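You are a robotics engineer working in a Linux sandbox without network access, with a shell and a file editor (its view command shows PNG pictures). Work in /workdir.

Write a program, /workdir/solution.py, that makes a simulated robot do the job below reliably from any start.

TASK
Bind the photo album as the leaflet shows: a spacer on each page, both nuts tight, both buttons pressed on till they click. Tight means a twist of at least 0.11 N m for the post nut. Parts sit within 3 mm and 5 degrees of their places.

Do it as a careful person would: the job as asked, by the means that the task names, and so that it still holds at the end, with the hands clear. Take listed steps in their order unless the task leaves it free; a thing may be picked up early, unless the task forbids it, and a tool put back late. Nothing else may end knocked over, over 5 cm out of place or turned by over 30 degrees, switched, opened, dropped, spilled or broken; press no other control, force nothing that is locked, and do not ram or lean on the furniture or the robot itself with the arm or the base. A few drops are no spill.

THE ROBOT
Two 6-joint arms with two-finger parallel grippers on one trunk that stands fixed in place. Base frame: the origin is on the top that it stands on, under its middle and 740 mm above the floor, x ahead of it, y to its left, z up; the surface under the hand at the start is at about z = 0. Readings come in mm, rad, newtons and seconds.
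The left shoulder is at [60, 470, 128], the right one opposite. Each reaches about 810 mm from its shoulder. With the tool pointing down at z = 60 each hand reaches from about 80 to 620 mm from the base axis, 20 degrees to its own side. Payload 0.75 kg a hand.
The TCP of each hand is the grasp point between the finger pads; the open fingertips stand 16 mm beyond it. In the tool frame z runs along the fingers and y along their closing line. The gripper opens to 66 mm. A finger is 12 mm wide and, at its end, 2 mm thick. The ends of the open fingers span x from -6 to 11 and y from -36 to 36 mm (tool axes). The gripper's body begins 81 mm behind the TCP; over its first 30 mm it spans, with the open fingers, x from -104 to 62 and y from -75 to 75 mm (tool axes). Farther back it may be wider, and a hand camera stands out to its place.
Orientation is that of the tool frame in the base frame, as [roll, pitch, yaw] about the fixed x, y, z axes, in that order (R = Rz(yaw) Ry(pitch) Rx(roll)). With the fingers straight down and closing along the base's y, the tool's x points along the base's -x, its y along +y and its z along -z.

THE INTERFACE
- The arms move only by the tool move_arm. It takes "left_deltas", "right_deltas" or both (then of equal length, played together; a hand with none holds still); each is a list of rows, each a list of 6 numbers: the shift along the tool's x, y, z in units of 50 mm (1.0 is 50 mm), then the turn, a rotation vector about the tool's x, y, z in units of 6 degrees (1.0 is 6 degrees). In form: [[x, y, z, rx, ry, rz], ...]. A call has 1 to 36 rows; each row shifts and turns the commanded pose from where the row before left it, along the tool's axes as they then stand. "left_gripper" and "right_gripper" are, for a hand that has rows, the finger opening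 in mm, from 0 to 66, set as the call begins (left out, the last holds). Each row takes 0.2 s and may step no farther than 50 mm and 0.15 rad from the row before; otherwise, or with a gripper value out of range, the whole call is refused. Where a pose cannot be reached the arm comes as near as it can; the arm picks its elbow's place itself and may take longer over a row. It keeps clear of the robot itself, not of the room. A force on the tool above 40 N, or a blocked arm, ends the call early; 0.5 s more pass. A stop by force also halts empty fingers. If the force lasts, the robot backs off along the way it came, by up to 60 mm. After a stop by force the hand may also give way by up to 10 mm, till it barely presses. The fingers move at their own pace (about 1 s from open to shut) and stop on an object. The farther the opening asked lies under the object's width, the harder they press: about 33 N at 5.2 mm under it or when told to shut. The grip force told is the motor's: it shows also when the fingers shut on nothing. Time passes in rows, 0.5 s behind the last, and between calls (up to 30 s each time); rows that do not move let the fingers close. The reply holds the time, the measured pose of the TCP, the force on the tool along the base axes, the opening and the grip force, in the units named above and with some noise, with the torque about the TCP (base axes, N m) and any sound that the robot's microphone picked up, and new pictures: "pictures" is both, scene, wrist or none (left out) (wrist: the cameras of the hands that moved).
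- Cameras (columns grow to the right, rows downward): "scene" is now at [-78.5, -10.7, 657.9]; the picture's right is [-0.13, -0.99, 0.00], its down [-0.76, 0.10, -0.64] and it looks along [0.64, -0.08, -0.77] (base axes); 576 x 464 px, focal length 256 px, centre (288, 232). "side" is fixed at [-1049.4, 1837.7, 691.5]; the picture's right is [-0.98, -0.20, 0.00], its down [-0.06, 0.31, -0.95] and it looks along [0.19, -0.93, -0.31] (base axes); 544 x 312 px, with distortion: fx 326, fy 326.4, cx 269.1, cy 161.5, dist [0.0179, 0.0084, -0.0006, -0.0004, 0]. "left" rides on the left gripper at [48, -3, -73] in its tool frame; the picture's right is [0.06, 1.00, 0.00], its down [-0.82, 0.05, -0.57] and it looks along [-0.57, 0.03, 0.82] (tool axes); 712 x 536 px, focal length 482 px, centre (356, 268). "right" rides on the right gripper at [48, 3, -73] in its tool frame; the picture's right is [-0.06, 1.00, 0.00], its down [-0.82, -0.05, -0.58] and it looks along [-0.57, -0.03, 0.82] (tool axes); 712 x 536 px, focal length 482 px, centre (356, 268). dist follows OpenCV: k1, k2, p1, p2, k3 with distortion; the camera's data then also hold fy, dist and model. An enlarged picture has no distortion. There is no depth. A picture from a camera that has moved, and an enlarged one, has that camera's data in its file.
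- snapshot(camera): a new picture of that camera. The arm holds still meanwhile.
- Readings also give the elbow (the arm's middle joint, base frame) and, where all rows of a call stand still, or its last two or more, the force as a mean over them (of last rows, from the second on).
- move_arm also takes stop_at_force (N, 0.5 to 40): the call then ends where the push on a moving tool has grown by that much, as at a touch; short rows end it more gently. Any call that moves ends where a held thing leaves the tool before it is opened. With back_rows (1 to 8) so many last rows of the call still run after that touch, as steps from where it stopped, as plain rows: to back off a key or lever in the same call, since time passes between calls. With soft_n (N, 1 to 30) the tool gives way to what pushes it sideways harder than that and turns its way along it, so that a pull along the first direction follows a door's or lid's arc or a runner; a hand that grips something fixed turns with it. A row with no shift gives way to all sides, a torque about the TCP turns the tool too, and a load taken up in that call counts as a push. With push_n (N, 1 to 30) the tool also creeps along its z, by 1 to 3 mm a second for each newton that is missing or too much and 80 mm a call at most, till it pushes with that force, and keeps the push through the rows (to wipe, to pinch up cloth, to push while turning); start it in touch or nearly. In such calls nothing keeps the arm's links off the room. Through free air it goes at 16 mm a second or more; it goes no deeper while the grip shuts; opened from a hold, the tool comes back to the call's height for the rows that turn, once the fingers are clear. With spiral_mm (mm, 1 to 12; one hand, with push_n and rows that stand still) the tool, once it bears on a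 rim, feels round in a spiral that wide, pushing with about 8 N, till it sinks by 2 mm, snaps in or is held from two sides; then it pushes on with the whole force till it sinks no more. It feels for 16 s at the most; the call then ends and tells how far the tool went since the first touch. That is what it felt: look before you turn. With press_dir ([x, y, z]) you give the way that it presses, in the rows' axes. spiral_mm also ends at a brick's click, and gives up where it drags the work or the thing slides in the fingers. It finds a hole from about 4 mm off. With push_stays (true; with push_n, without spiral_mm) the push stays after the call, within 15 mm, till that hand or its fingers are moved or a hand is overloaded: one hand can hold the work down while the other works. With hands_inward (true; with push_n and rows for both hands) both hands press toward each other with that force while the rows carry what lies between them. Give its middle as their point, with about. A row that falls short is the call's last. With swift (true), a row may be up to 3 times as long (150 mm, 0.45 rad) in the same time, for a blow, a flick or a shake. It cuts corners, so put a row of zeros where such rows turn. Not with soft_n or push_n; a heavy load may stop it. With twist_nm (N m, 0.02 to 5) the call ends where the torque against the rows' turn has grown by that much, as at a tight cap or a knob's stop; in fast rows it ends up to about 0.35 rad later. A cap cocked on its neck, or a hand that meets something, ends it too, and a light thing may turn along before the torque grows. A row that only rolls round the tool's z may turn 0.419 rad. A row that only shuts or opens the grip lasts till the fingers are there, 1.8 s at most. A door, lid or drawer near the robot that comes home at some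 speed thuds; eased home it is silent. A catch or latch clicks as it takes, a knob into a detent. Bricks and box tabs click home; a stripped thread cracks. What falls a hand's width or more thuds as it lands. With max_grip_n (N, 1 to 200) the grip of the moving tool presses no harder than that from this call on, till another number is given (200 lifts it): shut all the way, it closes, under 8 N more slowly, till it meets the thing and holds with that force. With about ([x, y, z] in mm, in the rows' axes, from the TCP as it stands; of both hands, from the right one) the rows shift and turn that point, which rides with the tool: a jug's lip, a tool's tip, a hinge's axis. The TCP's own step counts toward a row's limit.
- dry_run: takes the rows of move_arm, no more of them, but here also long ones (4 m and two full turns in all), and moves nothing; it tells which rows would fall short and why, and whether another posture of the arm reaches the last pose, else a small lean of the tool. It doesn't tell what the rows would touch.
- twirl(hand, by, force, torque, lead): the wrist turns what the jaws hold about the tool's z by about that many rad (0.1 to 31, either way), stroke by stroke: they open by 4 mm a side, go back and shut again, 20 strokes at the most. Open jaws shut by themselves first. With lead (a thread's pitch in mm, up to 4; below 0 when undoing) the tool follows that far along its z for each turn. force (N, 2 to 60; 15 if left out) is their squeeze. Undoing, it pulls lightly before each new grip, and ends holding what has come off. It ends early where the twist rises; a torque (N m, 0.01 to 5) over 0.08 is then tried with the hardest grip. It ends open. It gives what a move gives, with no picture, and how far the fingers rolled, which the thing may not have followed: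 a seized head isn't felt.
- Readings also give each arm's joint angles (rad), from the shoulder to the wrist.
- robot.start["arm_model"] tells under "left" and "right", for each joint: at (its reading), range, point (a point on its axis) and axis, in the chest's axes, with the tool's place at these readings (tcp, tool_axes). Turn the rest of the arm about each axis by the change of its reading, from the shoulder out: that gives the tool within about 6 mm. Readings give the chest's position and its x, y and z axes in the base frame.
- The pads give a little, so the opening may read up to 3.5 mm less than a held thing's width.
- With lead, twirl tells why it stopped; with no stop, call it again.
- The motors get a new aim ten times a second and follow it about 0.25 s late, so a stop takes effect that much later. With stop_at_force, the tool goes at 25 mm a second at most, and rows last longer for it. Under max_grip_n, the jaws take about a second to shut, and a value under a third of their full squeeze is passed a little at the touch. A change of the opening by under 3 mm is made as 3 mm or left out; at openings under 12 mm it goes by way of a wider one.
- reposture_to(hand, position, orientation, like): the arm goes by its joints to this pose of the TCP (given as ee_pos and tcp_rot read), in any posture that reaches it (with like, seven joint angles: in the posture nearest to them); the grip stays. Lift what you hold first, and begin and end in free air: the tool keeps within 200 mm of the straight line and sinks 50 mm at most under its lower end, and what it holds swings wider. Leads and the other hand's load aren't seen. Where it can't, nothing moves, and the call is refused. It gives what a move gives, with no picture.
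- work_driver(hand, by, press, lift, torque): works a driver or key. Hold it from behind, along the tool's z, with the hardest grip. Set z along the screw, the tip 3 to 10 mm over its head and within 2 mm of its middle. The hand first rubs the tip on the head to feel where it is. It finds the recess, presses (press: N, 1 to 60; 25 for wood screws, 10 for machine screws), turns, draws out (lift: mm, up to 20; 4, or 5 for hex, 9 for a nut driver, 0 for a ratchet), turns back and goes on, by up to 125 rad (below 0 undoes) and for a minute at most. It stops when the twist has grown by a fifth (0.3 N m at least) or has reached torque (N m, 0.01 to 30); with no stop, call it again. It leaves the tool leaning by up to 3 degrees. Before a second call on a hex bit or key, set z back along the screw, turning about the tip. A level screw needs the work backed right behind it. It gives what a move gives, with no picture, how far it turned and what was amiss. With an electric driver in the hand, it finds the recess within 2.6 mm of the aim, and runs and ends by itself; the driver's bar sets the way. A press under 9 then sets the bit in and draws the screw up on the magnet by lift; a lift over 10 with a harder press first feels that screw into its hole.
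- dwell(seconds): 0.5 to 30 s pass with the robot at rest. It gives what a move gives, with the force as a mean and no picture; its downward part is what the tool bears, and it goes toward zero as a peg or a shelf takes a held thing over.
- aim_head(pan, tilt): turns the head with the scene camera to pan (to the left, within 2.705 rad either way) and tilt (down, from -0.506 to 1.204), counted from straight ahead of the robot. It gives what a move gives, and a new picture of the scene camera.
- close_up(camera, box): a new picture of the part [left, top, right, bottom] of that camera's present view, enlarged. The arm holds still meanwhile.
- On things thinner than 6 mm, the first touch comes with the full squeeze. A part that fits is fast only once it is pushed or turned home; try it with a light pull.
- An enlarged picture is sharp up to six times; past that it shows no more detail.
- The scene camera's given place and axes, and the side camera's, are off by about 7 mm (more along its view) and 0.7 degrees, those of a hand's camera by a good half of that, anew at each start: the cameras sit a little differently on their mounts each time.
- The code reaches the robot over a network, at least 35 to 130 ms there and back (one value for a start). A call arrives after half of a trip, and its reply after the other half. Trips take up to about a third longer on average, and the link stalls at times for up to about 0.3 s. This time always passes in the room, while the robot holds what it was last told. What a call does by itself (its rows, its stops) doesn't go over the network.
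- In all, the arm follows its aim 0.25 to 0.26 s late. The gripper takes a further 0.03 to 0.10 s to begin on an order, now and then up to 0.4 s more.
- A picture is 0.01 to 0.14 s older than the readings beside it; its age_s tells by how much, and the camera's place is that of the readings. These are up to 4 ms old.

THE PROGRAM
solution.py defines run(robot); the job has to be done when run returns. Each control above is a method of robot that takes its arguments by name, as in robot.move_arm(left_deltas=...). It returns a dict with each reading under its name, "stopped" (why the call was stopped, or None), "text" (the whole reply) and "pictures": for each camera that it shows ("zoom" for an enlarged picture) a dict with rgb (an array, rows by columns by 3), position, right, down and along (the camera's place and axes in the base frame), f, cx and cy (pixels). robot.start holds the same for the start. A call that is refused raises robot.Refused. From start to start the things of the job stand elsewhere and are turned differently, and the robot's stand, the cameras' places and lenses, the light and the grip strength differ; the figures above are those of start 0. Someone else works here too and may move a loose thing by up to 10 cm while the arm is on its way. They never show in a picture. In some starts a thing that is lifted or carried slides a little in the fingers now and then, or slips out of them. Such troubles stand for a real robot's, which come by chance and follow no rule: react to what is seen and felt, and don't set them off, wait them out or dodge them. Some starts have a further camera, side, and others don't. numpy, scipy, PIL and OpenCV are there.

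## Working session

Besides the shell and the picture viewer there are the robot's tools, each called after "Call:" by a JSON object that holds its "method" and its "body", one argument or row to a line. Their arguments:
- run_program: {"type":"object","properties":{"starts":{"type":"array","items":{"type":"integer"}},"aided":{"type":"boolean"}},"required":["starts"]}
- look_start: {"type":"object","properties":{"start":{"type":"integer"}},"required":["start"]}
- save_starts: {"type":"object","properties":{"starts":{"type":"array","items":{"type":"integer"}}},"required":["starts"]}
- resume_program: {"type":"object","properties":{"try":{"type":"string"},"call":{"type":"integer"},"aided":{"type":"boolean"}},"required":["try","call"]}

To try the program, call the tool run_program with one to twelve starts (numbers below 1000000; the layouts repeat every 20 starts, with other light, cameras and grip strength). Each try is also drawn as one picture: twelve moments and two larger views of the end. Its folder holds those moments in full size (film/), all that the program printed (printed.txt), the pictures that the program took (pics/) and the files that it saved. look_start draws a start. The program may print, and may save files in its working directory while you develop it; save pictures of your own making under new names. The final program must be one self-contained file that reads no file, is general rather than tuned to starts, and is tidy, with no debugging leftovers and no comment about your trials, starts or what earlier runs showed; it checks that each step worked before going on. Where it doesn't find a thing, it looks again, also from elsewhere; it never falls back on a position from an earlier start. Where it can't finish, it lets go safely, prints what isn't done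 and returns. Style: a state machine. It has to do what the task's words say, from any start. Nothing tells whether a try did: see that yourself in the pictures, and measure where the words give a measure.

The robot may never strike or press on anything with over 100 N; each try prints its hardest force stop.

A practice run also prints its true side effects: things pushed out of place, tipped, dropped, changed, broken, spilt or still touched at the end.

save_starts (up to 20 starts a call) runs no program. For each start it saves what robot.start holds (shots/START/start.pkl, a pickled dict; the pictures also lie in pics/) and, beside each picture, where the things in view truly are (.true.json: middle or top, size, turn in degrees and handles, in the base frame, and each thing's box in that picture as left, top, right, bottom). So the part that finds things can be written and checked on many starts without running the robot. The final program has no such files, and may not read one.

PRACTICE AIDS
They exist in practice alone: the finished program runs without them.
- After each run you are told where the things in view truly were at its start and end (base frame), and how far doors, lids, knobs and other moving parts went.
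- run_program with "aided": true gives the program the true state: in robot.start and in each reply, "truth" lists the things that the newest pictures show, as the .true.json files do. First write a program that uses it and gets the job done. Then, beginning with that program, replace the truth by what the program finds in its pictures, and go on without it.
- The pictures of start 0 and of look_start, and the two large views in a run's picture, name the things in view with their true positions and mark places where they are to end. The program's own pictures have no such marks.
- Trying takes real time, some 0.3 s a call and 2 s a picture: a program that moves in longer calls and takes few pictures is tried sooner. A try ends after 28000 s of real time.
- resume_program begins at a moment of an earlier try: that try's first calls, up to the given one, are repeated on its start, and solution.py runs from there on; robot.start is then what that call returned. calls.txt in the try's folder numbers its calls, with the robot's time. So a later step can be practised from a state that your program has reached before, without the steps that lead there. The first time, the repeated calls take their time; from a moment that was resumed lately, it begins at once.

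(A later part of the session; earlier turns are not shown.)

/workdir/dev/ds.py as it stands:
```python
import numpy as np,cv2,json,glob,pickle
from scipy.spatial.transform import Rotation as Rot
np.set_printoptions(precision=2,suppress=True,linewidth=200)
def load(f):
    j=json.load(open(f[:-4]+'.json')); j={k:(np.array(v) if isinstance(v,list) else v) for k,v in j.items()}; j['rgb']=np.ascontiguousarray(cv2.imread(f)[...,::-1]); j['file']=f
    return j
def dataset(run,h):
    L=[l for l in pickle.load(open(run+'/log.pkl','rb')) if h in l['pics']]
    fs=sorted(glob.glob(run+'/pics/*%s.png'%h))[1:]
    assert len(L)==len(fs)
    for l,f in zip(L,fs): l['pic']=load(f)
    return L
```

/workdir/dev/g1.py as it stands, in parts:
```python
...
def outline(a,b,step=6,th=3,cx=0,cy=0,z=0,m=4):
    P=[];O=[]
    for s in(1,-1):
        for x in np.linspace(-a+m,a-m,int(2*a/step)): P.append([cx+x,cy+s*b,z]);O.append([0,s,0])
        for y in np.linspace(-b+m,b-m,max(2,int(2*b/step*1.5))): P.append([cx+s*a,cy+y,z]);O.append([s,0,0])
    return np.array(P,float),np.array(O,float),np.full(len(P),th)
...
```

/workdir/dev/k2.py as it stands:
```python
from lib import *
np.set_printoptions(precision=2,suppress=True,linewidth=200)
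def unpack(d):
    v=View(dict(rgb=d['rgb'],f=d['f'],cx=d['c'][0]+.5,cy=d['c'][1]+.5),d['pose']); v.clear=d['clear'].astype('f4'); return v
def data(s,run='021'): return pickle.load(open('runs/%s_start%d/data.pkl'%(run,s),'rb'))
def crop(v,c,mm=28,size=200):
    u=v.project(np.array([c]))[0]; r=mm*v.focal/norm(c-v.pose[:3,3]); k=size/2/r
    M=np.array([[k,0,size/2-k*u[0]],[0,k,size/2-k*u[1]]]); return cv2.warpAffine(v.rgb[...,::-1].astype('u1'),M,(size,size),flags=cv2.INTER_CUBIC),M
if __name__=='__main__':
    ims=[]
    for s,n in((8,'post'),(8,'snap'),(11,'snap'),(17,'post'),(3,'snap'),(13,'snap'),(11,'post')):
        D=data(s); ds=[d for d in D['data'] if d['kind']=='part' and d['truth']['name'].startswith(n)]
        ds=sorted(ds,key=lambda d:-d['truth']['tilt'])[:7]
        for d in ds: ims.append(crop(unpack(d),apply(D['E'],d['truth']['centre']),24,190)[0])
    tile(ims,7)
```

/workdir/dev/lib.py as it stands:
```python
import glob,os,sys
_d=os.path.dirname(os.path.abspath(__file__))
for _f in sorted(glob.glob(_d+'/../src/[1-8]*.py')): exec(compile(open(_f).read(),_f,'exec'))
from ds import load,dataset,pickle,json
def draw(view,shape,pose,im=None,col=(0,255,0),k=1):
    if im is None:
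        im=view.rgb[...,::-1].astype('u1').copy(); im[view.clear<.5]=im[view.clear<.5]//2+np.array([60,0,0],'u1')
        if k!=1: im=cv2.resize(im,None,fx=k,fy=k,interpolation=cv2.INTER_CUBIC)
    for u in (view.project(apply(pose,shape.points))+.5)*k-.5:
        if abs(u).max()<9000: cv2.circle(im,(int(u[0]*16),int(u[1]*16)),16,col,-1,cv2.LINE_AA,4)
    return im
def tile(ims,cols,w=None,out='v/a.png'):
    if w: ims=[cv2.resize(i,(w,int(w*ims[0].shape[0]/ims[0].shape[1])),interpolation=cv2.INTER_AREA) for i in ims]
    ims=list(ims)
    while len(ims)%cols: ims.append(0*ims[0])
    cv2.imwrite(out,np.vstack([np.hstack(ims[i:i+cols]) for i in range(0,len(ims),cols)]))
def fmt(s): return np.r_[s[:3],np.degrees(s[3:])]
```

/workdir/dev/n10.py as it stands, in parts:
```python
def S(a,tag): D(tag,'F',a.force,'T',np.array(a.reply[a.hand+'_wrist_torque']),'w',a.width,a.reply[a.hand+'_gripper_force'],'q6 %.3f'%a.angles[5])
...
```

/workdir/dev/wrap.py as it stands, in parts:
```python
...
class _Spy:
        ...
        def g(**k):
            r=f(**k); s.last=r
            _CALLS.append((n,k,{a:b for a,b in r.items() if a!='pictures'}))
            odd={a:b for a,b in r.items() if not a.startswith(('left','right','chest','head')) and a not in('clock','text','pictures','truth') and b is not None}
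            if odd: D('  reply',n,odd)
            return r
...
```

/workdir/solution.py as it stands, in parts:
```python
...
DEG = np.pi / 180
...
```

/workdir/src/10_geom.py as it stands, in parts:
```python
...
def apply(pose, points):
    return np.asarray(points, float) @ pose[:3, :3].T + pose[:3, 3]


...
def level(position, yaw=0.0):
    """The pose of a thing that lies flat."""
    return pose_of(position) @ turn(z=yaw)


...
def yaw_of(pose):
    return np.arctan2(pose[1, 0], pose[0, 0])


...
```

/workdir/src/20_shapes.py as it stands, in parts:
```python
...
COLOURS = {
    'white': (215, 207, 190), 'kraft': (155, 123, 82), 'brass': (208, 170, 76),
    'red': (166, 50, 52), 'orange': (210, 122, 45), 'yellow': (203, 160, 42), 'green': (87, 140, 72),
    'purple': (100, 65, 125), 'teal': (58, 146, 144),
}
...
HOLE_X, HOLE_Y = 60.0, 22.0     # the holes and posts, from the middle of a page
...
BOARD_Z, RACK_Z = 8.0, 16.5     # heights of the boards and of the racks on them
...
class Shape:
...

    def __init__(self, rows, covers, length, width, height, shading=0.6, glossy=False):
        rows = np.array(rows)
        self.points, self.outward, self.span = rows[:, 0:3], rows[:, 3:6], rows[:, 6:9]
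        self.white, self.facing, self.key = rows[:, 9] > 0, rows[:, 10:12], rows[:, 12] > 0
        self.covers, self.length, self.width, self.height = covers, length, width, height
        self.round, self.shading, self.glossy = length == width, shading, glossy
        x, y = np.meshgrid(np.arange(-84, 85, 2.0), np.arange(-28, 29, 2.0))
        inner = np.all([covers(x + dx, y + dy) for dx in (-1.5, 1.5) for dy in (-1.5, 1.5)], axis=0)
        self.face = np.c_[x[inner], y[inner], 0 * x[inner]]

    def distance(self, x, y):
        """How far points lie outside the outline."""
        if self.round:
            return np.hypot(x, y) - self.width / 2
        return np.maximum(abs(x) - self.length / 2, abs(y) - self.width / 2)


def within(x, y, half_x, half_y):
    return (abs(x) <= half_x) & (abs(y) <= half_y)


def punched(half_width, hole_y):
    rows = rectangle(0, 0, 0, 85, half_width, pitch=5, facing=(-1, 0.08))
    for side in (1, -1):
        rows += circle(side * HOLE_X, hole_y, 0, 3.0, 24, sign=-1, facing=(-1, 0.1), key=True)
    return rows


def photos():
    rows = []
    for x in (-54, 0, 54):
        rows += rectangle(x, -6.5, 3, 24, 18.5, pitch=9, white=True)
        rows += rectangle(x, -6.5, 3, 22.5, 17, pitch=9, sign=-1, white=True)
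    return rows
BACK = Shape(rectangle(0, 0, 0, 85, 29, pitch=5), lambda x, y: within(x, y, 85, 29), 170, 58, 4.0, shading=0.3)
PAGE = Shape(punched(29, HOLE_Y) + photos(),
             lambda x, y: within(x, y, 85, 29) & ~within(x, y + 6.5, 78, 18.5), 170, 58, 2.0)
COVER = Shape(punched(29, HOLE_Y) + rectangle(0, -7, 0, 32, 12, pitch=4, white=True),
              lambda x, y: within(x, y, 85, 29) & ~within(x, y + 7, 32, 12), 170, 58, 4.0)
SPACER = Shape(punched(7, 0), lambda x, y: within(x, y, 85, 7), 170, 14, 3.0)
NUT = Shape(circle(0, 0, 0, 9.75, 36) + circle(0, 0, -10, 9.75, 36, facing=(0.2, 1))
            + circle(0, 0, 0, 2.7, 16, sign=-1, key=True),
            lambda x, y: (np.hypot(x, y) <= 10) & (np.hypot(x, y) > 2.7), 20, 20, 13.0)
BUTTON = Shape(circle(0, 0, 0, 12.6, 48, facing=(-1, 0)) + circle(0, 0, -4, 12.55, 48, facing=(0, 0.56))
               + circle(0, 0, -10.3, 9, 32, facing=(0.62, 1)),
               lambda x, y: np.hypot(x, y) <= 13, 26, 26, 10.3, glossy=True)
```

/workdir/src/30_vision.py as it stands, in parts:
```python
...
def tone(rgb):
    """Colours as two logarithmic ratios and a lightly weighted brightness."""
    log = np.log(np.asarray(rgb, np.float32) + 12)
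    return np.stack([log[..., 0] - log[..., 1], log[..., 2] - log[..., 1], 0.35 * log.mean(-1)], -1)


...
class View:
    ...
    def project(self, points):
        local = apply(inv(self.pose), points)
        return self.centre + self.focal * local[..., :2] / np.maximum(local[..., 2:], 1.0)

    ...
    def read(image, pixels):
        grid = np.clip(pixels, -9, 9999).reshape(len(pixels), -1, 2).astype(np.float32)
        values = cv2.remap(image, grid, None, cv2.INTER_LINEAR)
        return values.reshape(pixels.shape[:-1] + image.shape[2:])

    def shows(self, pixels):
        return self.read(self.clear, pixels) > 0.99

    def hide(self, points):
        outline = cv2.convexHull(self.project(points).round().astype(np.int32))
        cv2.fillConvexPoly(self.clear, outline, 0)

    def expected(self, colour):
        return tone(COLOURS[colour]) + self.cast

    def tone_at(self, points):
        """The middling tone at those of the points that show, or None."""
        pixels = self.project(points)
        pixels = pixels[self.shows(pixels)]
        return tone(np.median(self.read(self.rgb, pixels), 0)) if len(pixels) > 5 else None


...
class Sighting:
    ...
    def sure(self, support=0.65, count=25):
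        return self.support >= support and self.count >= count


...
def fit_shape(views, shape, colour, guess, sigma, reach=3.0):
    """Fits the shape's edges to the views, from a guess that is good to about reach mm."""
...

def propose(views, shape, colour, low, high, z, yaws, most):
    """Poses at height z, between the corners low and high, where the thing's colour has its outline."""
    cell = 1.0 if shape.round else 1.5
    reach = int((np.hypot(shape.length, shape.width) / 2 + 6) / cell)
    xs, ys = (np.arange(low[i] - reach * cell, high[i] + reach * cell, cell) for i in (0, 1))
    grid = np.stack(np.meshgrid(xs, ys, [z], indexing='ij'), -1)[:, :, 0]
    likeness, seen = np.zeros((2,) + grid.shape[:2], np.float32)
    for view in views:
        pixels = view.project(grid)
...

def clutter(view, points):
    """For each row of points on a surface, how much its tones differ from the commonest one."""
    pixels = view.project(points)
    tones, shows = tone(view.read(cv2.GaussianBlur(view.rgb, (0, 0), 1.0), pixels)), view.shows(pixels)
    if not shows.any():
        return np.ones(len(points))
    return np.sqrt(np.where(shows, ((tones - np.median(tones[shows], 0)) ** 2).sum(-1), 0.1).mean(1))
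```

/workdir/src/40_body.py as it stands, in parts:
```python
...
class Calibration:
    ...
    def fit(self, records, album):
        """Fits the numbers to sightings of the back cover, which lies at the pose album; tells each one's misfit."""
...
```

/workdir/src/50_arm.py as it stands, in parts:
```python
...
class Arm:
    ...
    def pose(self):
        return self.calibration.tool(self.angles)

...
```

View /workdir/v/a.png

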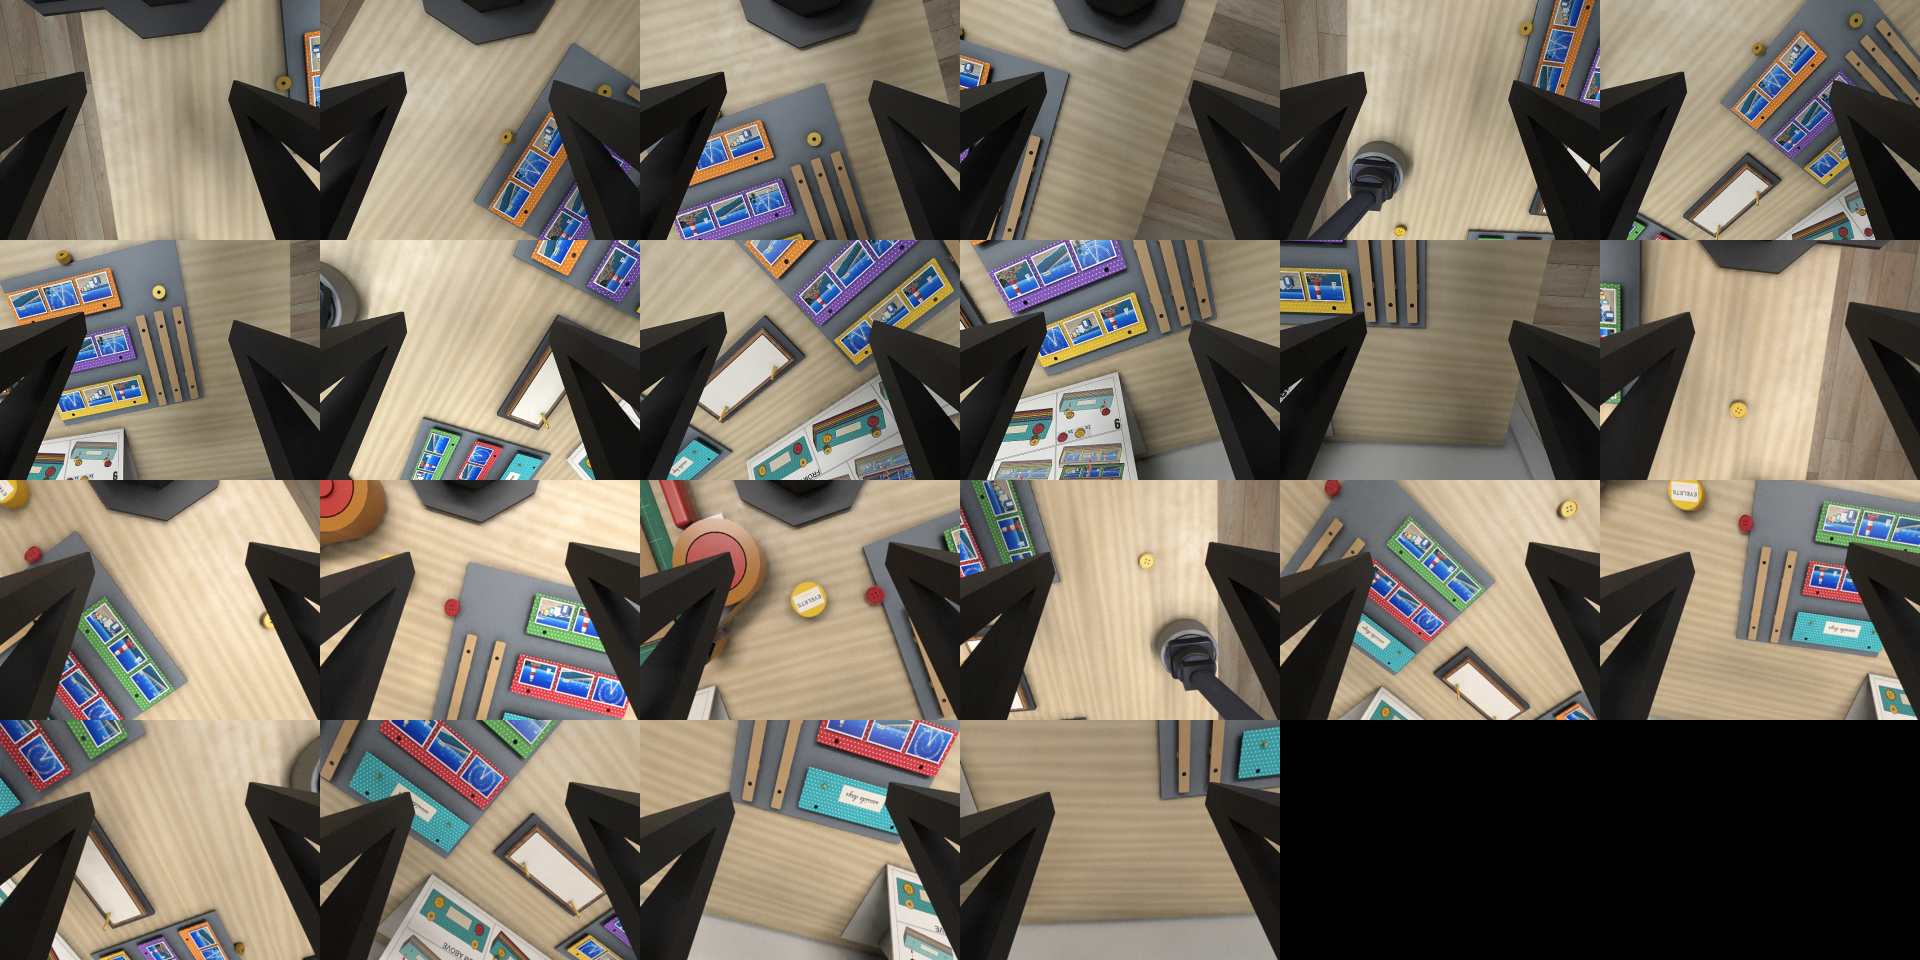

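```bash
cd /workdir && cat > dev/m1.py <<'E'
from k2 import *
import time
def truth_list(D):
    T=D['T']; out=[]
    pg=lambda left: sorted([t for t in T if t['name'] in('album page','front cover') and (t['centre'][1]>0)==left],key=lambda t:t['centre'][0])
    L,R=pg(True),pg(False)
    m={'orange':L[0],'purple':L[1],'yellow':L[2],'green':R[0],'red':R[1],'teal':R[2]}
    res=[((COVER if c=='teal' else PAGE),c,[t]) for c,t in m.items()]
    res.append((SPACER,'kraft',[t for t in T if 'spacer' in t['name']]))
    res.append((NUT,'brass',[t for t in T if 'nut' in t['name']]))
    B=sorted([t for t in T if 'button' in t['name']],key=lambda t:-t['centre'][0])
    res.append((BUTTON,'red',[B[0]])); res.append((BUTTON,'yellow',[B[1]]))
    return res
if __name__=='__main__':
  for s in(8,11,17,13,3):
    D=data(s); vs=[unpack(d) for d in D['data'] if d['kind']=='sweep']; print('start',s,len(vs))
    for sh,c,ts in truth_list(D):
        t0=time.time()
        z=RACK_Z+sh.height if not sh.round else sh.height+4
        P=propose(vs,sh,c,(0,-560),(560,560),z,[0] if sh.round else np.arange(0,180,5)*DEG,len(ts)+3)
        tr=[apply(D['E'],t['centre'])[:2] for t in ts]
        print('  ',c,'%.1fs'%(time.time()-t0),' '.join('%.2f%s'%(sc,'*%.0f'%min(norm(p[:2,3]-q) for q in tr) if min(norm(p[:2,3]-q) for q in tr)<20 else '(%d,%d)'%tuple(p[:2,3])) for sc,p in P))
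E
OMP_NUM_THREADS=1 python3 dev/m1.py
```

```text
start 8 22
   orange 4.0s 0.42(324,260) 0.27(324,323) 0.27(325,197) 0.21(504,263)
   purple 4.4s 0.47(414,262) 0.30(415,199) 0.30(414,325) 0.22*8
   yellow 4.1s 0.37(504,263) 0.24(504,326) 0.23(505,200) 0.19(102,551)
   green 4.6s 0.47(310,-236) 0.31(306,-173) 0.31(315,-299) 0.20*11
   red 4.0s 0.40(400,-233) 0.26(405,-296) 0.25(396,-170) 0.19(102,551)
   teal 4.1s 0.48*3 0.25(441,-114) 0.25(451,-348) 0.24(390,-177)
   kraft 4.4s 0.77*2 0.74*2 0.74*1 0.55*3 0.52*3 0.38(349,401) 0.37(349,431) 0.36(351,371)
   brass 4.7s 0.70*2 0.56*1 0.33(486,188) 0.32(482,341) 0.31(483,323)
   red 4.3s 0.72*2 0.36(383,-309) 0.33(376,-160) 0.29(383,-279)
   yellow 4.5s 0.36(481,338) 0.30(486,257) 0.30(485,307) 0.28(483,286)
start 11 22
   orange 3.7s 0.48(306,230) 0.31(306,293) 0.30(306,167) 0.22(486,232)
   purple 3.4s 0.49(396,232) 0.31(396,169) 0.30(396,295) 0.23*9
   yellow 3.9s 0.41(486,232) 0.27(486,295) 0.25(486,169) 0.19*2
   green 3.0s 0.53(304,-282) 0.34(304,-345) 0.32(306,-219) 0.22*11
   red 2.8s 0.46(394,-284) 0.29(394,-347) 0.28(396,-221) 0.19(102,554)
   teal 3.0s 0.51*1 0.25(444,-167) 0.24(387,-341) 0.24(442,-401)
   kraft 3.1s 1.01*0 0.97*0 0.91*0 0.80*0 0.77*0 0.48(460,401) 0.46(334,401) 0.46(334,371)
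   brass 3.2s 0.72*2 0.32*2 0.31(466,172) 0.31(465,154) 0.29(285,155)
   red 3.2s 0.50*0 0.36(375,-210) 0.36(372,-358) 0.32(557,-52)
   yellow 3.3s 0.38(464,305) 0.31(464,157) 0.31(465,258) 0.31*2
start 17 22
   orange 3.6s 0.39(295,230) 0.25(295,293) 0.23(295,167) 0.20(475,230)
   purple 3.8s 0.49(385,232) 0.30(385,169) 0.30(385,295) 0.23*10
   yellow 3.6s 0.30(475,232) 0.20(475,295) 0.19(111,-554) 0.19(102,550)
   green 3.2s 0.47(291,-273) 0.31(295,-210) 0.30(286,-336) 0.19*10
   red 3.1s 0.41(381,-278) 0.26(376,-341) 0.25(385,-215) 0.19(109,-558)
   teal 2.9s 0.47*2 0.31(489,-227) 0.24(432,-162) 0.24(421,-396)
   kraft 2.8s 0.94*1 0.90*1 0.83*1 0.57*1 0.56*2 0.45(451,401) 0.44(325,401) 0.43(325,371)
   brass 3.1s 0.60*0 0.49(544,-234) 0.35(456,307) 0.35(456,154) 0.33(275,157)
   red 3.1s 0.79*2 0.36(356,-350) 0.33(364,-202) 0.30(359,-320)
   yellow 3.0s 0.33(454,305) 0.32(548,-232) 0.26*2 0.23(457,274)
start 13 22
   orange 2.8s 0.45(321,215) 0.29(322,278) 0.28(321,152) 0.25(502,215)
   purple 3.5s 0.51(412,215) 0.32(412,152) 0.31(412,278) 0.24*9
   yellow 3.7s 0.38(502,215) 0.24(502,278) 0.22(502,152) 0.19(102,551)
   green 3.6s 0.54(304,-252) 0.34(304,-315) 0.34(304,-189) 0.23*10
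   red 3.1s 0.45(394,-254) 0.28(394,-317) 0.27(394,-191) 0.19(102,-557)
   teal 2.7s 0.51*1 0.30(499,-201) 0.25(442,-137) 0.25(442,-372)
   kraft 3.3s 1.00*2 0.98*1 0.95*1 0.94*3 0.93*2 0.47(351,355) 0.47(459,-371) 0.47(333,-411)
   brass 4.2s 0.74*2 0.47*1 0.41(559,-211) 0.33(482,139) 0.32(483,157)
   red 6.6s 0.73*1 0.37(372,-328) 0.36(374,-179) 0.32(374,-299)
   yellow 6.9s 0.36(481,289) 0.32(559,-208) 0.30(483,258) 0.30(481,142)
start 3 22
   orange 6.3s 0.44(315,214) 0.28(313,151) 0.28(315,277) 0.25(495,214)
   purple 6.5s 0.52(405,214) 0.32(405,277) 0.32(405,151) 0.23*10
   yellow 4.9s 0.38(495,214) 0.24(495,277) 0.22(495,151) 0.19(102,553)
   green 5.9s 0.49(298,-293) 0.30(309,-354) 0.30(288,-231) 0.18*6
   red 3.2s 0.44(388,-281) 0.28(399,-342) 0.27(378,-219) 0.19(102,553)
   teal 3.3s 0.48*3 0.26(483,-209) 0.25(412,-161) 0.24(373,-227)
   kraft 3.3s 1.01*1 1.01*1 1.00*1 0.68*6 0.65*7 0.49(343,355) 0.47(345,325) 0.47(345,385)
   brass 3.7s 0.76*1 0.32(475,137) 0.31*1 0.31(475,290) 0.30(476,155)
   red 3.9s 0.69*7 0.39(380,-358) 0.34(358,-212) 0.31(365,-256)
   yellow 4.3s 0.36(474,287) 0.30(474,139) 0.28*4 0.28(477,257)
```

```bash
cd /workdir && cat > dev/m2.py <<'E'
from m1 import *
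ims=[]
for s in(8,11,17,13,3):
    D=data(s); vs=[unpack(d) for d in D['data'] if d['kind']=='sweep']
    for sh,c,ts in truth_list(D):
        if not sh.round: continue
        for t in ts:
            p=apply(D['E'],t['centre'])+(0,0,5 if sh is NUT else 3); out=[]
            for v in vs:
                a=v.tone_at(p+sh.face*.8); 
                ring=np.array([(22*np.cos(k),22*np.sin(k),-9) for k in np.arange(0,6.28,.3)])
                b=v.tone_at(p+ring)
                if a is not None and b is not None and v.shows(v.project(p+ring)).all(): out.append((a-tone(COLOURS[c]),b-tone(COLOURS[c]))); 
                if a is not None and b is not None and c=='yellow' and v.shows(v.project(p+ring)).all(): ims.append(crop(v,p,24,120)[0])
            if out: print(s,c,t['centre'],t['tilt'],len(out),'part',np.mean([o[0] for o in out],0),np.std([o[0] for o in out],0),'ground',np.mean([o[1] for o in out],0))
            else: print(s,c,t['centre'],'not seen')
tile(ims,8)
E
OMP_NUM_THREADS=1 python3 dev/m2.py
```

```text
8 brass [293.0, 409.0, 14.0] 0 3 part [-0.06  0.1  -0.02] [0.02 0.04 0.08] ground [-0.25  0.79 -0.1 ]
8 brass [216.0, 279.0, 9.0] 47 5 part [ 0.01  0.02 -0.12] [0.02 0.04 0.04] ground [-0.12  0.57  0.02]
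8 red [290.0, -433.0, 10.0] 35 3 part [-0.01  0.02  0.01] [0.02 0.01 0.03] ground [-0.95 -0.2   0.22]
8 yellow [52.0, -165.0, 6.0] 0 4 part [-0.09  0.54  0.14] [0.04 0.22 0.04] ground [-0.13  0.99  0.16]
11 brass [298.0, 373.0, 14.0] 0 3 part [-0.05  0.07  0.05] [0.05 0.06 0.06] ground [-0.22  0.72 -0.05]
11 brass [120.0, 154.0, 7.0] 0 4 part [-0.05  0.13  0.04] [0.08 0.19 0.09] ground [-0.09  0.52  0.08]
11 red [331.0, -485.0, 10.0] 56 2 part [-0.09 -0.13  0.02] [0.02 0.   0.02] ground [-0.92 -0.29  0.23]
11 yellow [115.0, -267.0, 6.0] 0 3 part [-0.13  0.5   0.16] [0.09 0.22 0.05] ground [-0.1   0.92  0.19]
17 brass [290.0, 419.0, 8.0] 15 2 part [ 0.01 -0.   -0.06] [0.   0.   0.01] ground [-0.07  0.6   0.05]
17 brass [112.0, 308.0, 7.0] 0 3 part [-0.13  0.43  0.14] [0.07 0.26 0.05] ground [-0.1   0.55  0.1 ]
17 red [346.0, -481.0, 9.0] 29 3 part [-0.01  0.01  0.04] [0.01 0.01 0.02] ground [-0.93 -0.24  0.22]
17 yellow [118.0, -275.0, 6.0] 0 4 part [-0.12  0.5   0.16] [0.08 0.27 0.06] ground [-0.13  0.98  0.18]
13 brass [297.0, 362.0, 14.0] 0 3 part [-0.06  0.06  0.03] [0.07 0.05 0.07] ground [-0.22  0.74 -0.09]
13 brass [216.0, 276.0, 8.0] 14 4 part [-0.1   0.13  0.05] [0.09 0.1  0.1 ] ground [-0.08  0.53 -0.01]
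13 red [392.0, -478.0, 6.0] 0 1 part [-0.08 -0.03  0.01] [0. 0. 0.] ground [-0.95 -0.3   0.18]
13 yellow [115.0, -254.0, 6.0] 0 4 part [-0.06  0.54  0.12] [0.03 0.22 0.06] ground [-0.14  0.95  0.13]
3 brass [292.0, 370.0, 14.0] 0 3 part [-0.04  0.05 -0.04] [0.03 0.04 0.07] ground [-0.23  0.74 -0.14]
3 brass [78.0, 307.0, 7.0] 0 2 part [-0.12  0.21  0.03] [0.09 0.18 0.08] ground [-0.1   0.53 -0.02]
3 red [329.0, -479.0, 9.0] 30 3 part [-0.11 -0.   -0.03] [0.06 0.01 0.02] ground [-0.95 -0.02  0.11]
3 yellow [107.0, -334.0, 6.0] 0 3 part [-0.06  0.47  0.11] [0.04 0.27 0.06] ground [-0.14  0.99  0.12]
```

View /workdir/v/a.png

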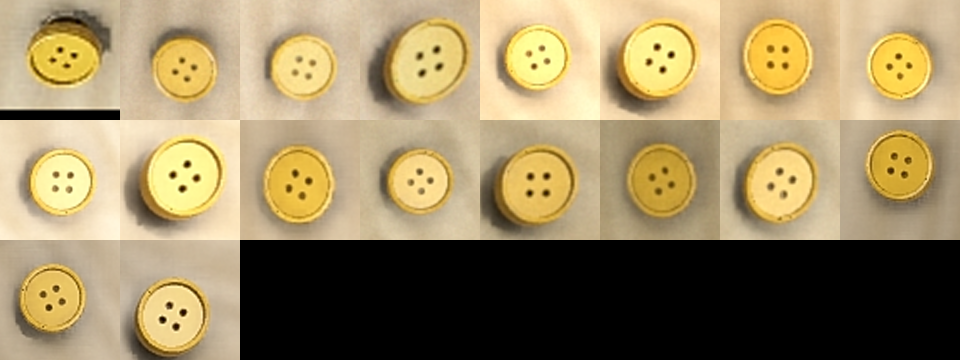

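```bash
cd /workdir && cat > dev/m3.py <<'E'
from m1 import *
def propose2(views, shape, colour, low, high, z, most, sig, mode):
    cell=1.0; reach = int((np.hypot(shape.length, shape.width) / 2 + 6) / cell)
    xs, ys = (np.arange(low[i] - reach * cell, high[i] + reach * cell, cell) for i in (0, 1))
    grid = np.stack(np.meshgrid(xs, ys, [z], indexing='ij'), -1)[:, :, 0]
    L=[];S=[]
    for view in views:
        pixels = view.project(grid)
        blur = max(0.3, 0.5 * cell * view.focal / norm(view.pose[:3, 3] - grid.mean((0, 1))))
        L.append(norm(tone(view.read(cv2.GaussianBlur(view.rgb, (0, 0), blur), pixels)) - view.expected(colour), axis=2)); S.append(view.shows(pixels))
    L=np.array(L);S=np.array(S); out={}
    u, v = cell * np.mgrid[-reach:reach + 1, -reach:reach + 1]
    face = shape.covers(u, v); rest = ~face & (shape.distance(u, v) < 6); kernel = (face / face.sum() - rest / rest.sum()).astype(np.float32)
    for name,lk in {'g.4':(S*(np.exp(-(L/.4)**2)-.35)).sum(0)/np.maximum(S.sum(0),1),'g.7':(S*(np.exp(-(L/.7)**2)-.35)).sum(0)/np.maximum(S.sum(0),1),
                    'max.4':np.where(S,np.exp(-(L/.4)**2),0).max(0),'max.6':np.where(S,np.exp(-(L/.6)**2),0).max(0),'lin':(S*(np.maximum(0,1-L)-.35)).sum(0)/np.maximum(S.sum(0),1)}.items():
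        best=cv2.filter2D(lk.astype('f4'), -1, kernel, borderType=cv2.BORDER_CONSTANT)[reach:-reach, reach:-reach]; g=grid[reach:-reach, reach:-reach]; P=[]
        while len(P)<most:
            at = np.unravel_index(best.argmax(), best.shape); P.append((best[at],level(g[at]))); best[norm(g-g[at],axis=2)<20]=0
        out[name]=P
    return out
for s in(8,11,17,13,3):
    D=data(s); vs=[unpack(d) for d in D['data'] if d['kind']=='sweep']; print('start',s,len(vs))
    for t in D['T']:
        if t['name'] in('album page','front cover','spacer strip','back cover'):
            w=9 if 'spacer' in t['name'] else 32
            for v in vs:
                pts=apply(D['E']@level(t['centre'][:2]+[20],t['yaw']*DEG),[(a*88,b*w,0) for a in(1,-1) for b in(1,-1)])
                if (apply(inv(v.pose),pts)[:,2]>20).all(): v.hide(pts)
    for sh,c,ts in truth_list(D):
        if not sh.round: continue
        tr=[apply(D['E'],t['centre'])[:2] for t in ts]
        for k,P in propose2(vs,sh,c,(20,-560),(510,560),sh.height+2,len(ts)+2,0,0).items():
            print('  ',c,k,' '.join('%.2f%s'%(sc,'*%.0f'%min(norm(p[:2,3]-q) for q in tr) if min(norm(p[:2,3]-q) for q in tr)<20 else '(%d,%d)'%tuple(p[:2,3])) for sc,p in P))
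E
OMP_NUM_THREADS=1 python3 dev/m3.py
```

```text
start 8 22
   brass g.4 0.67*2 0.59*1 0.27(58,-164) 0.26(258,-533)
   brass g.7 0.58*2 0.41*1 0.18(295,-531) 0.18(258,-533)
   brass max.4 0.75*3 0.52*2 0.34(66,-171) 0.30(294,-524)
   brass max.6 0.64*3 0.38*3 0.26(427,-63) 0.25(426,56)
   brass lin 0.55*2 0.39*1 0.17(258,-533) 0.17(295,-531)
   red g.4 0.74*2 0.21(338,-352) 0.20(492,373)
   red g.7 0.70*2 0.16(338,-352) 0.15(492,373)
   red max.4 0.90*2 0.02(345,-156) 0.00(357,110)
   red max.6 0.85*2 0.04(342,-151) 0.04(357,111)
   red lin 0.74*2 0.21(338,-352) 0.20(492,373)
   yellow g.4 0.26(293,-527) 0.26(257,-528) 0.21(338,-352)
   yellow g.7 0.33(223,276) 0.32*2 0.29(302,409)
   yellow max.4 0.53*6 0.42(271,-507) 0.33(259,-523)
   yellow max.6 0.54*6 0.43(272,-507) 0.40(223,275)
   yellow lin 0.35*2 0.32(223,276) 0.29(257,-529)
start 11 22
   brass g.4 0.72*2 0.35*2 0.21(319,342) 0.21(320,371)
   brass g.7 0.54*2 0.19*2 0.13(338,61) 0.13(310,-477)
   brass max.4 0.78*2 0.41*4 0.27*16 0.27(410,62)
   brass max.6 0.61*2 0.26(412,-63) 0.25*4 0.24(411,10)
   brass lin 0.52*2 0.20*2 0.12(310,-477) 0.11(338,61)
   red g.4 0.50*1 0.21(323,372) 0.20(322,-399)
   red g.7 0.53*0 0.15(323,372) 0.14(323,343)
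   red max.4 0.71*1 0.02(368,-202) 0.01(339,-202)
   red max.6 0.72*1 0.04(370,-114) 0.04(370,-197)
   red lin 0.55*1 0.21(323,372) 0.20(322,-400)
   yellow g.4 0.32*2 0.27(264,-548) 0.21(323,372)
   yellow g.7 0.40*2 0.32(286,379) 0.27(263,-548)
   yellow max.4 0.77*2 0.44(264,-549) 0.27(110,153)
   yellow max.6 0.73*2 0.44(264,-549) 0.38(286,379)
   yellow lin 0.41*2 0.29(286,379) 0.27(263,-548)
start 17 22
   brass g.4 0.63*2 0.25(265,-560) 0.22(98,-265) 0.22(301,-390)
   brass g.7 0.37*1 0.19(266,-560) 0.15(98,-265) 0.13(241,-547)
   brass max.4 0.61*2 0.56*2 0.35(237,-550) 0.31(97,-264)
   brass max.6 0.39*2 0.37*2 0.27(237,-549) 0.24(401,10)
   brass lin 0.38*1 0.17(266,-560) 0.13(98,-265) 0.13(236,-551)
   red g.4 0.79*1 0.20(314,402) 0.20(314,371)
   red g.7 0.74*1 0.15(305,-390) 0.15(314,371)
   red max.4 0.88*1 0.00(332,-110) 0.00(334,69)
   red max.6 0.84*1 0.04(334,69) 0.04(333,-112)
   red lin 0.78*1 0.20(314,402) 0.20(314,371)
   yellow g.4 0.27*1 0.20(314,402) 0.20(314,371)
   yellow g.7 0.38*1 0.34(273,428) 0.25(267,-560)
   yellow max.4 0.57*1 0.23(234,-555) 0.23(273,428)
   yellow max.6 0.64*1 0.39(273,428) 0.30(97,317)
   yellow lin 0.40*1 0.33(273,429) 0.24(267,-560)
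start 13 22
   brass g.4 0.72*2 0.50*1 0.25(122,-255) 0.21(335,355)
   brass g.7 0.55*2 0.34*1 0.14(122,-254) 0.12(349,54)
   brass max.4 0.79*2 0.46*2 0.32(124,-257) 0.29(419,1)
   brass max.6 0.62*2 0.31*2 0.27(420,3) 0.26(421,-69)
   brass lin 0.54*2 0.32*1 0.14(122,-255) 0.11(349,54)
   red g.4 0.74*1 0.20(319,-412) 0.20(320,-369)
   red g.7 0.69*1 0.15(319,-412) 0.15(320,-369)
   red max.4 0.82*1 0.05(338,-171) 0.03(369,-171)
   red max.6 0.73*1 0.07(338,-168) 0.05(369,-167)
   red lin 0.72*1 0.20(319,-412) 0.20(320,-369)
   yellow g.4 0.29*1 0.29(265,-555) 0.20(319,-412)
   yellow g.7 0.39*1 0.33(303,363) 0.29(265,-555)
   yellow max.4 0.61*1 0.48(265,-555) 0.27(219,276)
   yellow max.6 0.61*1 0.48(265,-555) 0.41(220,277)
   yellow lin 0.40*1 0.30(303,363) 0.29(265,-555)
start 3 22
   brass g.4 0.75*1 0.33*1 0.25(111,-342) 0.21(330,354)
   brass g.7 0.57*1 0.21*0 0.16(112,-344) 0.12(349,45)
   brass max.4 0.80*1 0.61*1 0.32(119,-342) 0.29(421,44)
   brass max.6 0.66*1 0.39*1 0.26(420,-76) 0.25(420,43)
   brass lin 0.56*1 0.21*0 0.15(111,-342) 0.12(348,44)
   red g.4 0.69*7 0.20(334,385) 0.20(329,-408)
   red g.7 0.65*7 0.15(334,385) 0.15(329,-408)
   red max.4 0.84*8 0.13(378,-280) 0.12(387,-352)
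   red max.6 0.76*8 0.16(378,-280) 0.15(390,-353)
   red lin 0.68*7 0.20(334,385) 0.20(329,-408)
   yellow g.4 0.29*4 0.20(334,385) 0.20(329,-408)
   yellow g.7 0.36*4 0.34(296,363) 0.20(271,-560)
   yellow max.4 0.64*4 0.19(82,301) 0.18(270,-560)
   yellow max.6 0.62*4 0.37(296,363) 0.35(82,301)
   yellow lin 0.37*4 0.30(296,363) 0.22(82,301)
```

```bash
cd /workdir && python3 - <<'E'
s=open('src/30_vision.py').read()
a=s.index('def propose('); b=s.index('def clutter(')
s=s[:a]+'''def best_fit(views, shape, colour, guesses, sigma, reach):
    """The best of the fits from several guesses."""
    best = Sighting(np.eye(4))
    for guess in guesses:
        best = max(best, fit_shape(views, shape, colour, guess, sigma, reach), key=lambda fit: fit.support * fit.count)
        if best.sure(0.9):
            break
    return best


def propose(views, shape, colour, low, high, z, yaws, most=1, ignored=()):
    """Poses at height z, between the corners low and high, where the thing's colour has its outline.

    ignored lists shapes with their poses, on which nothing is sought.
    """
    cell = 1.0 if shape.round else 1.5
    reach = int((np.hypot(shape.length, shape.width) / 2 + 6) / cell)
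    xs, ys = (np.arange(low[i] - reach * cell, high[i] + reach * cell, cell) for i in (0, 1))
    grid = np.stack(np.meshgrid(xs, ys, [z], indexing='ij'), -1)[:, :, 0]
    likeness, seen = np.zeros(grid.shape[:2], np.float32), np.zeros(grid.shape[:2], bool)
    for view in views:
        pixels = view.project(grid)
        blur = max(0.3, 0.5 * cell * view.focal / norm(view.pose[:3, 3] - grid.mean((0, 1))))
        shows = view.shows(pixels)
        tones = tone(view.read(cv2.GaussianBlur(view.rgb, (0, 0), blur), pixels)[shows])
        foreign = norm(tones - view.expected(colour), axis=1) / (0.2 if colour in ('kraft', 'white') else 0.4)
        likeness[shows] = np.maximum(likeness[shows], np.exp(-foreign ** 2))
        seen |= shows
    likeness[~seen] = 0.2
    for other, pose in ignored:
        likeness[other.beyond(pose, grid) < 5] = 0
    u, v = cell * np.mgrid[-reach:reach + 1, -reach:reach + 1]
    scores = [cv2.filter2D(likeness, -1, shape.stencil(yaw, u, v))[reach:-reach, reach:-reach] for yaw in yaws]
    best, which = np.max(scores, 0), np.argmax(scores, 0)
    grid, proposals = grid[reach:-reach, reach:-reach], []
    while len(proposals) < most and best.max() > (0.6 * first if proposals else 0.12):
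        at = np.unravel_index(best.argmax(), best.shape)
        first = first if proposals else best[at]
        proposals.append(level(grid[at], yaws[which[at]]))
        best[shape.beyond(proposals[-1], grid) < 8] = 0
    return proposals


'''+s[b:]
open('src/30_vision.py','w').write(s)
s=open('src/20_shapes.py').read()
s=s.replace('''        return np.maximum(abs(x) - self.length / 2, abs(y) - self.width / 2)
''','''        return np.maximum(abs(x) - self.length / 2, abs(y) - self.width / 2)

    def beyond(self, pose, points):
        """How far points lie outside the outline of the thing at that pose."""
        local = apply(inv(pose), points)
        return self.distance(local[..., 0], local[..., 1])

    def stencil(self, yaw, u, v):
        """Weights on the grid u, v that tell the face, turned by yaw, from what is around it."""
        x, y = u * np.cos(yaw) + v * np.sin(yaw), v * np.cos(yaw) - u * np.sin(yaw)
        face = self.covers(x, y)
        rest = ~face & (self.distance(x, y) < 6)
        weights = face / face.sum() - rest / rest.sum()
        for hole_x, hole_y, _ in self.holes:
            from_hole = np.hypot(x - hole_x, y - hole_y)
            hole, rim = from_hole < 3, (from_hole > 4) & (from_hole < 6.5)
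            weights += 0.15 * (rim / rim.sum() - hole / hole.sum())
        return weights.astype(np.float32)
''')
s=s.replace('''    def __init__(self, rows, covers, length, width, height, shading=0.6, glossy=False):''','''    def __init__(self, rows, covers, length, width, height, hole_y=None, shading=0.6, glossy=False):''')
s=s.replace('''        x, y = np.meshgrid(np.arange(-84''','''        self.holes = [] if hole_y is None else [(x, hole_y, -height) for x in (-HOLE_X, HOLE_X)]
        x, y = np.meshgrid(np.arange(-84''')
s=s.replace("170, 58, 2.0)","170, 58, 2.0, HOLE_Y)").replace("~within(x, y + 7, 32, 12), 170, 58, 4.0)","~within(x, y + 7, 32, 12), 170, 58, 4.0, HOLE_Y)").replace("170, 14, 3.0)","170, 14, 3.0, 0.0)")
open('src/20_shapes.py','w').write(s)
E
sed -i 's/proposals.append(level(grid\[at\], yaws\[which\[at\]\]))/proposals.append(level(grid[at], yaws[which[at]])); SC.append(best[at])/' src/30_vision.py
cat > dev/m4.py <<'E'
from m1 import *
import lib
for s in(8,11,17,13,3):
    D=data(s); vs=[unpack(d) for d in D['data'] if d['kind']=='sweep']; print('start',s,len(vs))
    ign=[(BACK,D['album'])]
    for sh,c,ts in truth_list(D):
        t0=time.time(); lib.SC=[]
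        z=RACK_Z+sh.height if not sh.round else sh.height+2
        P=propose(vs,sh,c,(20,-560),(510,560),z,[0] if sh.round else np.arange(0,360,5)*DEG,len(ts)+3,ign)
        tr=[apply(D['E'],t['centre'])[:2] for t in ts]
        print('  ',c,'%.1fs'%(time.time()-t0),' '.join('%.2f%s'%(sc,'*%.0f/%.0f'%(min(norm(p[:2,3]-q) for q in tr),yaw_of(p)/DEG) if min(norm(p[:2,3]-q) for q in tr)<20 else '(%d,%d)'%tuple(p[:2,3])) for sc,p in zip(lib.SC,P)))
        if not sh.round: ign+=[(sh,D['E']@level(t['centre'],t['yaw']*DEG)) for t in ts]
E
OMP_NUM_THREADS=1 python3 dev/m4.py
```

```text
start 8 22
   orange 5.8s 0.77*3/-90 0.63(324,259)
   purple 5.3s 0.68*2/-90 0.56(414,262)
   yellow 5.5s 0.68*1/-90 0.57(504,263)
   green 5.3s 0.69*1/-85 0.56(311,-237)
   red 5.2s 0.67*2/-85 0.58(401,-233)
   teal 5.7s 0.75*1/-90
   kraft 5.9s 0.78*1/0 0.77*2/0 0.77*1/0 0.63*4/5 0.59*3/5
   brass 4.3s 0.75*3/0 0.52*2/0
   red 3.6s 0.90*2/0
   yellow 4.1s 0.53*6/0 0.42(271,-507) 0.33(258,-524)
start 11 22
   orange 5.2s 0.78*1/-90 0.64(305,230)
   purple 5.0s 0.77*1/-90 0.63(395,230)
   yellow 4.8s 0.71*2/-90 0.57(485,230)
   green 4.8s 0.78*1/-90 0.63(305,-284)
   red 5.3s 0.78*1/-90 0.62(395,-285)
   teal 7.9s 0.83*1/-90
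   kraft 6.0s 1.01*1/0 0.99*0/0 0.95*1/0 0.77*1/0 0.70*1/0
   brass 4.5s 0.78*2/0
   red 4.5s 0.71*1/0
   yellow 5.0s 0.77*2/0
start 17 22
   orange 6.7s 0.72*1/-90 0.61(296,229)
   purple 4.8s 0.71*1/-90 0.59(386,230)
   yellow 5.4s 0.59*2/-90 0.50(476,229)
   green 5.0s 0.70*1/-95 0.56(291,-272)
   red 5.5s 0.65*1/-95 0.50(381,-276)
   teal 6.6s 0.75*1/-95
   kraft 4.7s 0.95*1/0 0.90*1/0 0.86*1/0 0.67*2/175 0.63*2/175
   brass 3.5s 0.61*2/0 0.56*2/0
   red 4.4s 0.88*1/0
   yellow 3.9s 0.57*1/0
start 13 22
   orange 5.5s 0.78*1/-90 0.63(321,215)
   purple 4.9s 0.77*1/-90 0.63(411,215)
   yellow 6.0s 0.67*2/-90 0.53(503,214)
   green 4.7s 0.76*2/-90 0.63(305,-252)
   red 6.4s 0.77*2/-90 0.64(395,-254)
   teal 6.5s 0.82*2/-90
   kraft 6.1s 0.97*3/0 0.96*2/0 0.95*2/0 0.88*2/180 0.87*2/180
   brass 3.5s 0.79*2/0
   red 4.0s 0.82*1/0
   yellow 3.9s 0.61*1/0 0.48(265,-555)
start 3 22
   orange 5.4s 0.76*1/-90 0.61(314,214)
   purple 4.8s 0.73*0/-90 0.61(405,214)
   yellow 4.7s 0.66*0/-90 0.55(495,214)
   green 5.5s 0.63*4/-80 0.58(299,-293) 0.41(210,-291)
   red 5.0s 0.72*4/-80 0.61(389,-281)
   teal 4.9s 0.65*5/-80
   kraft 5.0s 1.00*1/0 1.00*1/0 0.99*1/0 0.65*5/10
   brass 3.4s 0.80*1/0 0.61*1/0
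   red 4.1s 0.84*8/0
   yellow 3.7s 0.64*4/0
```

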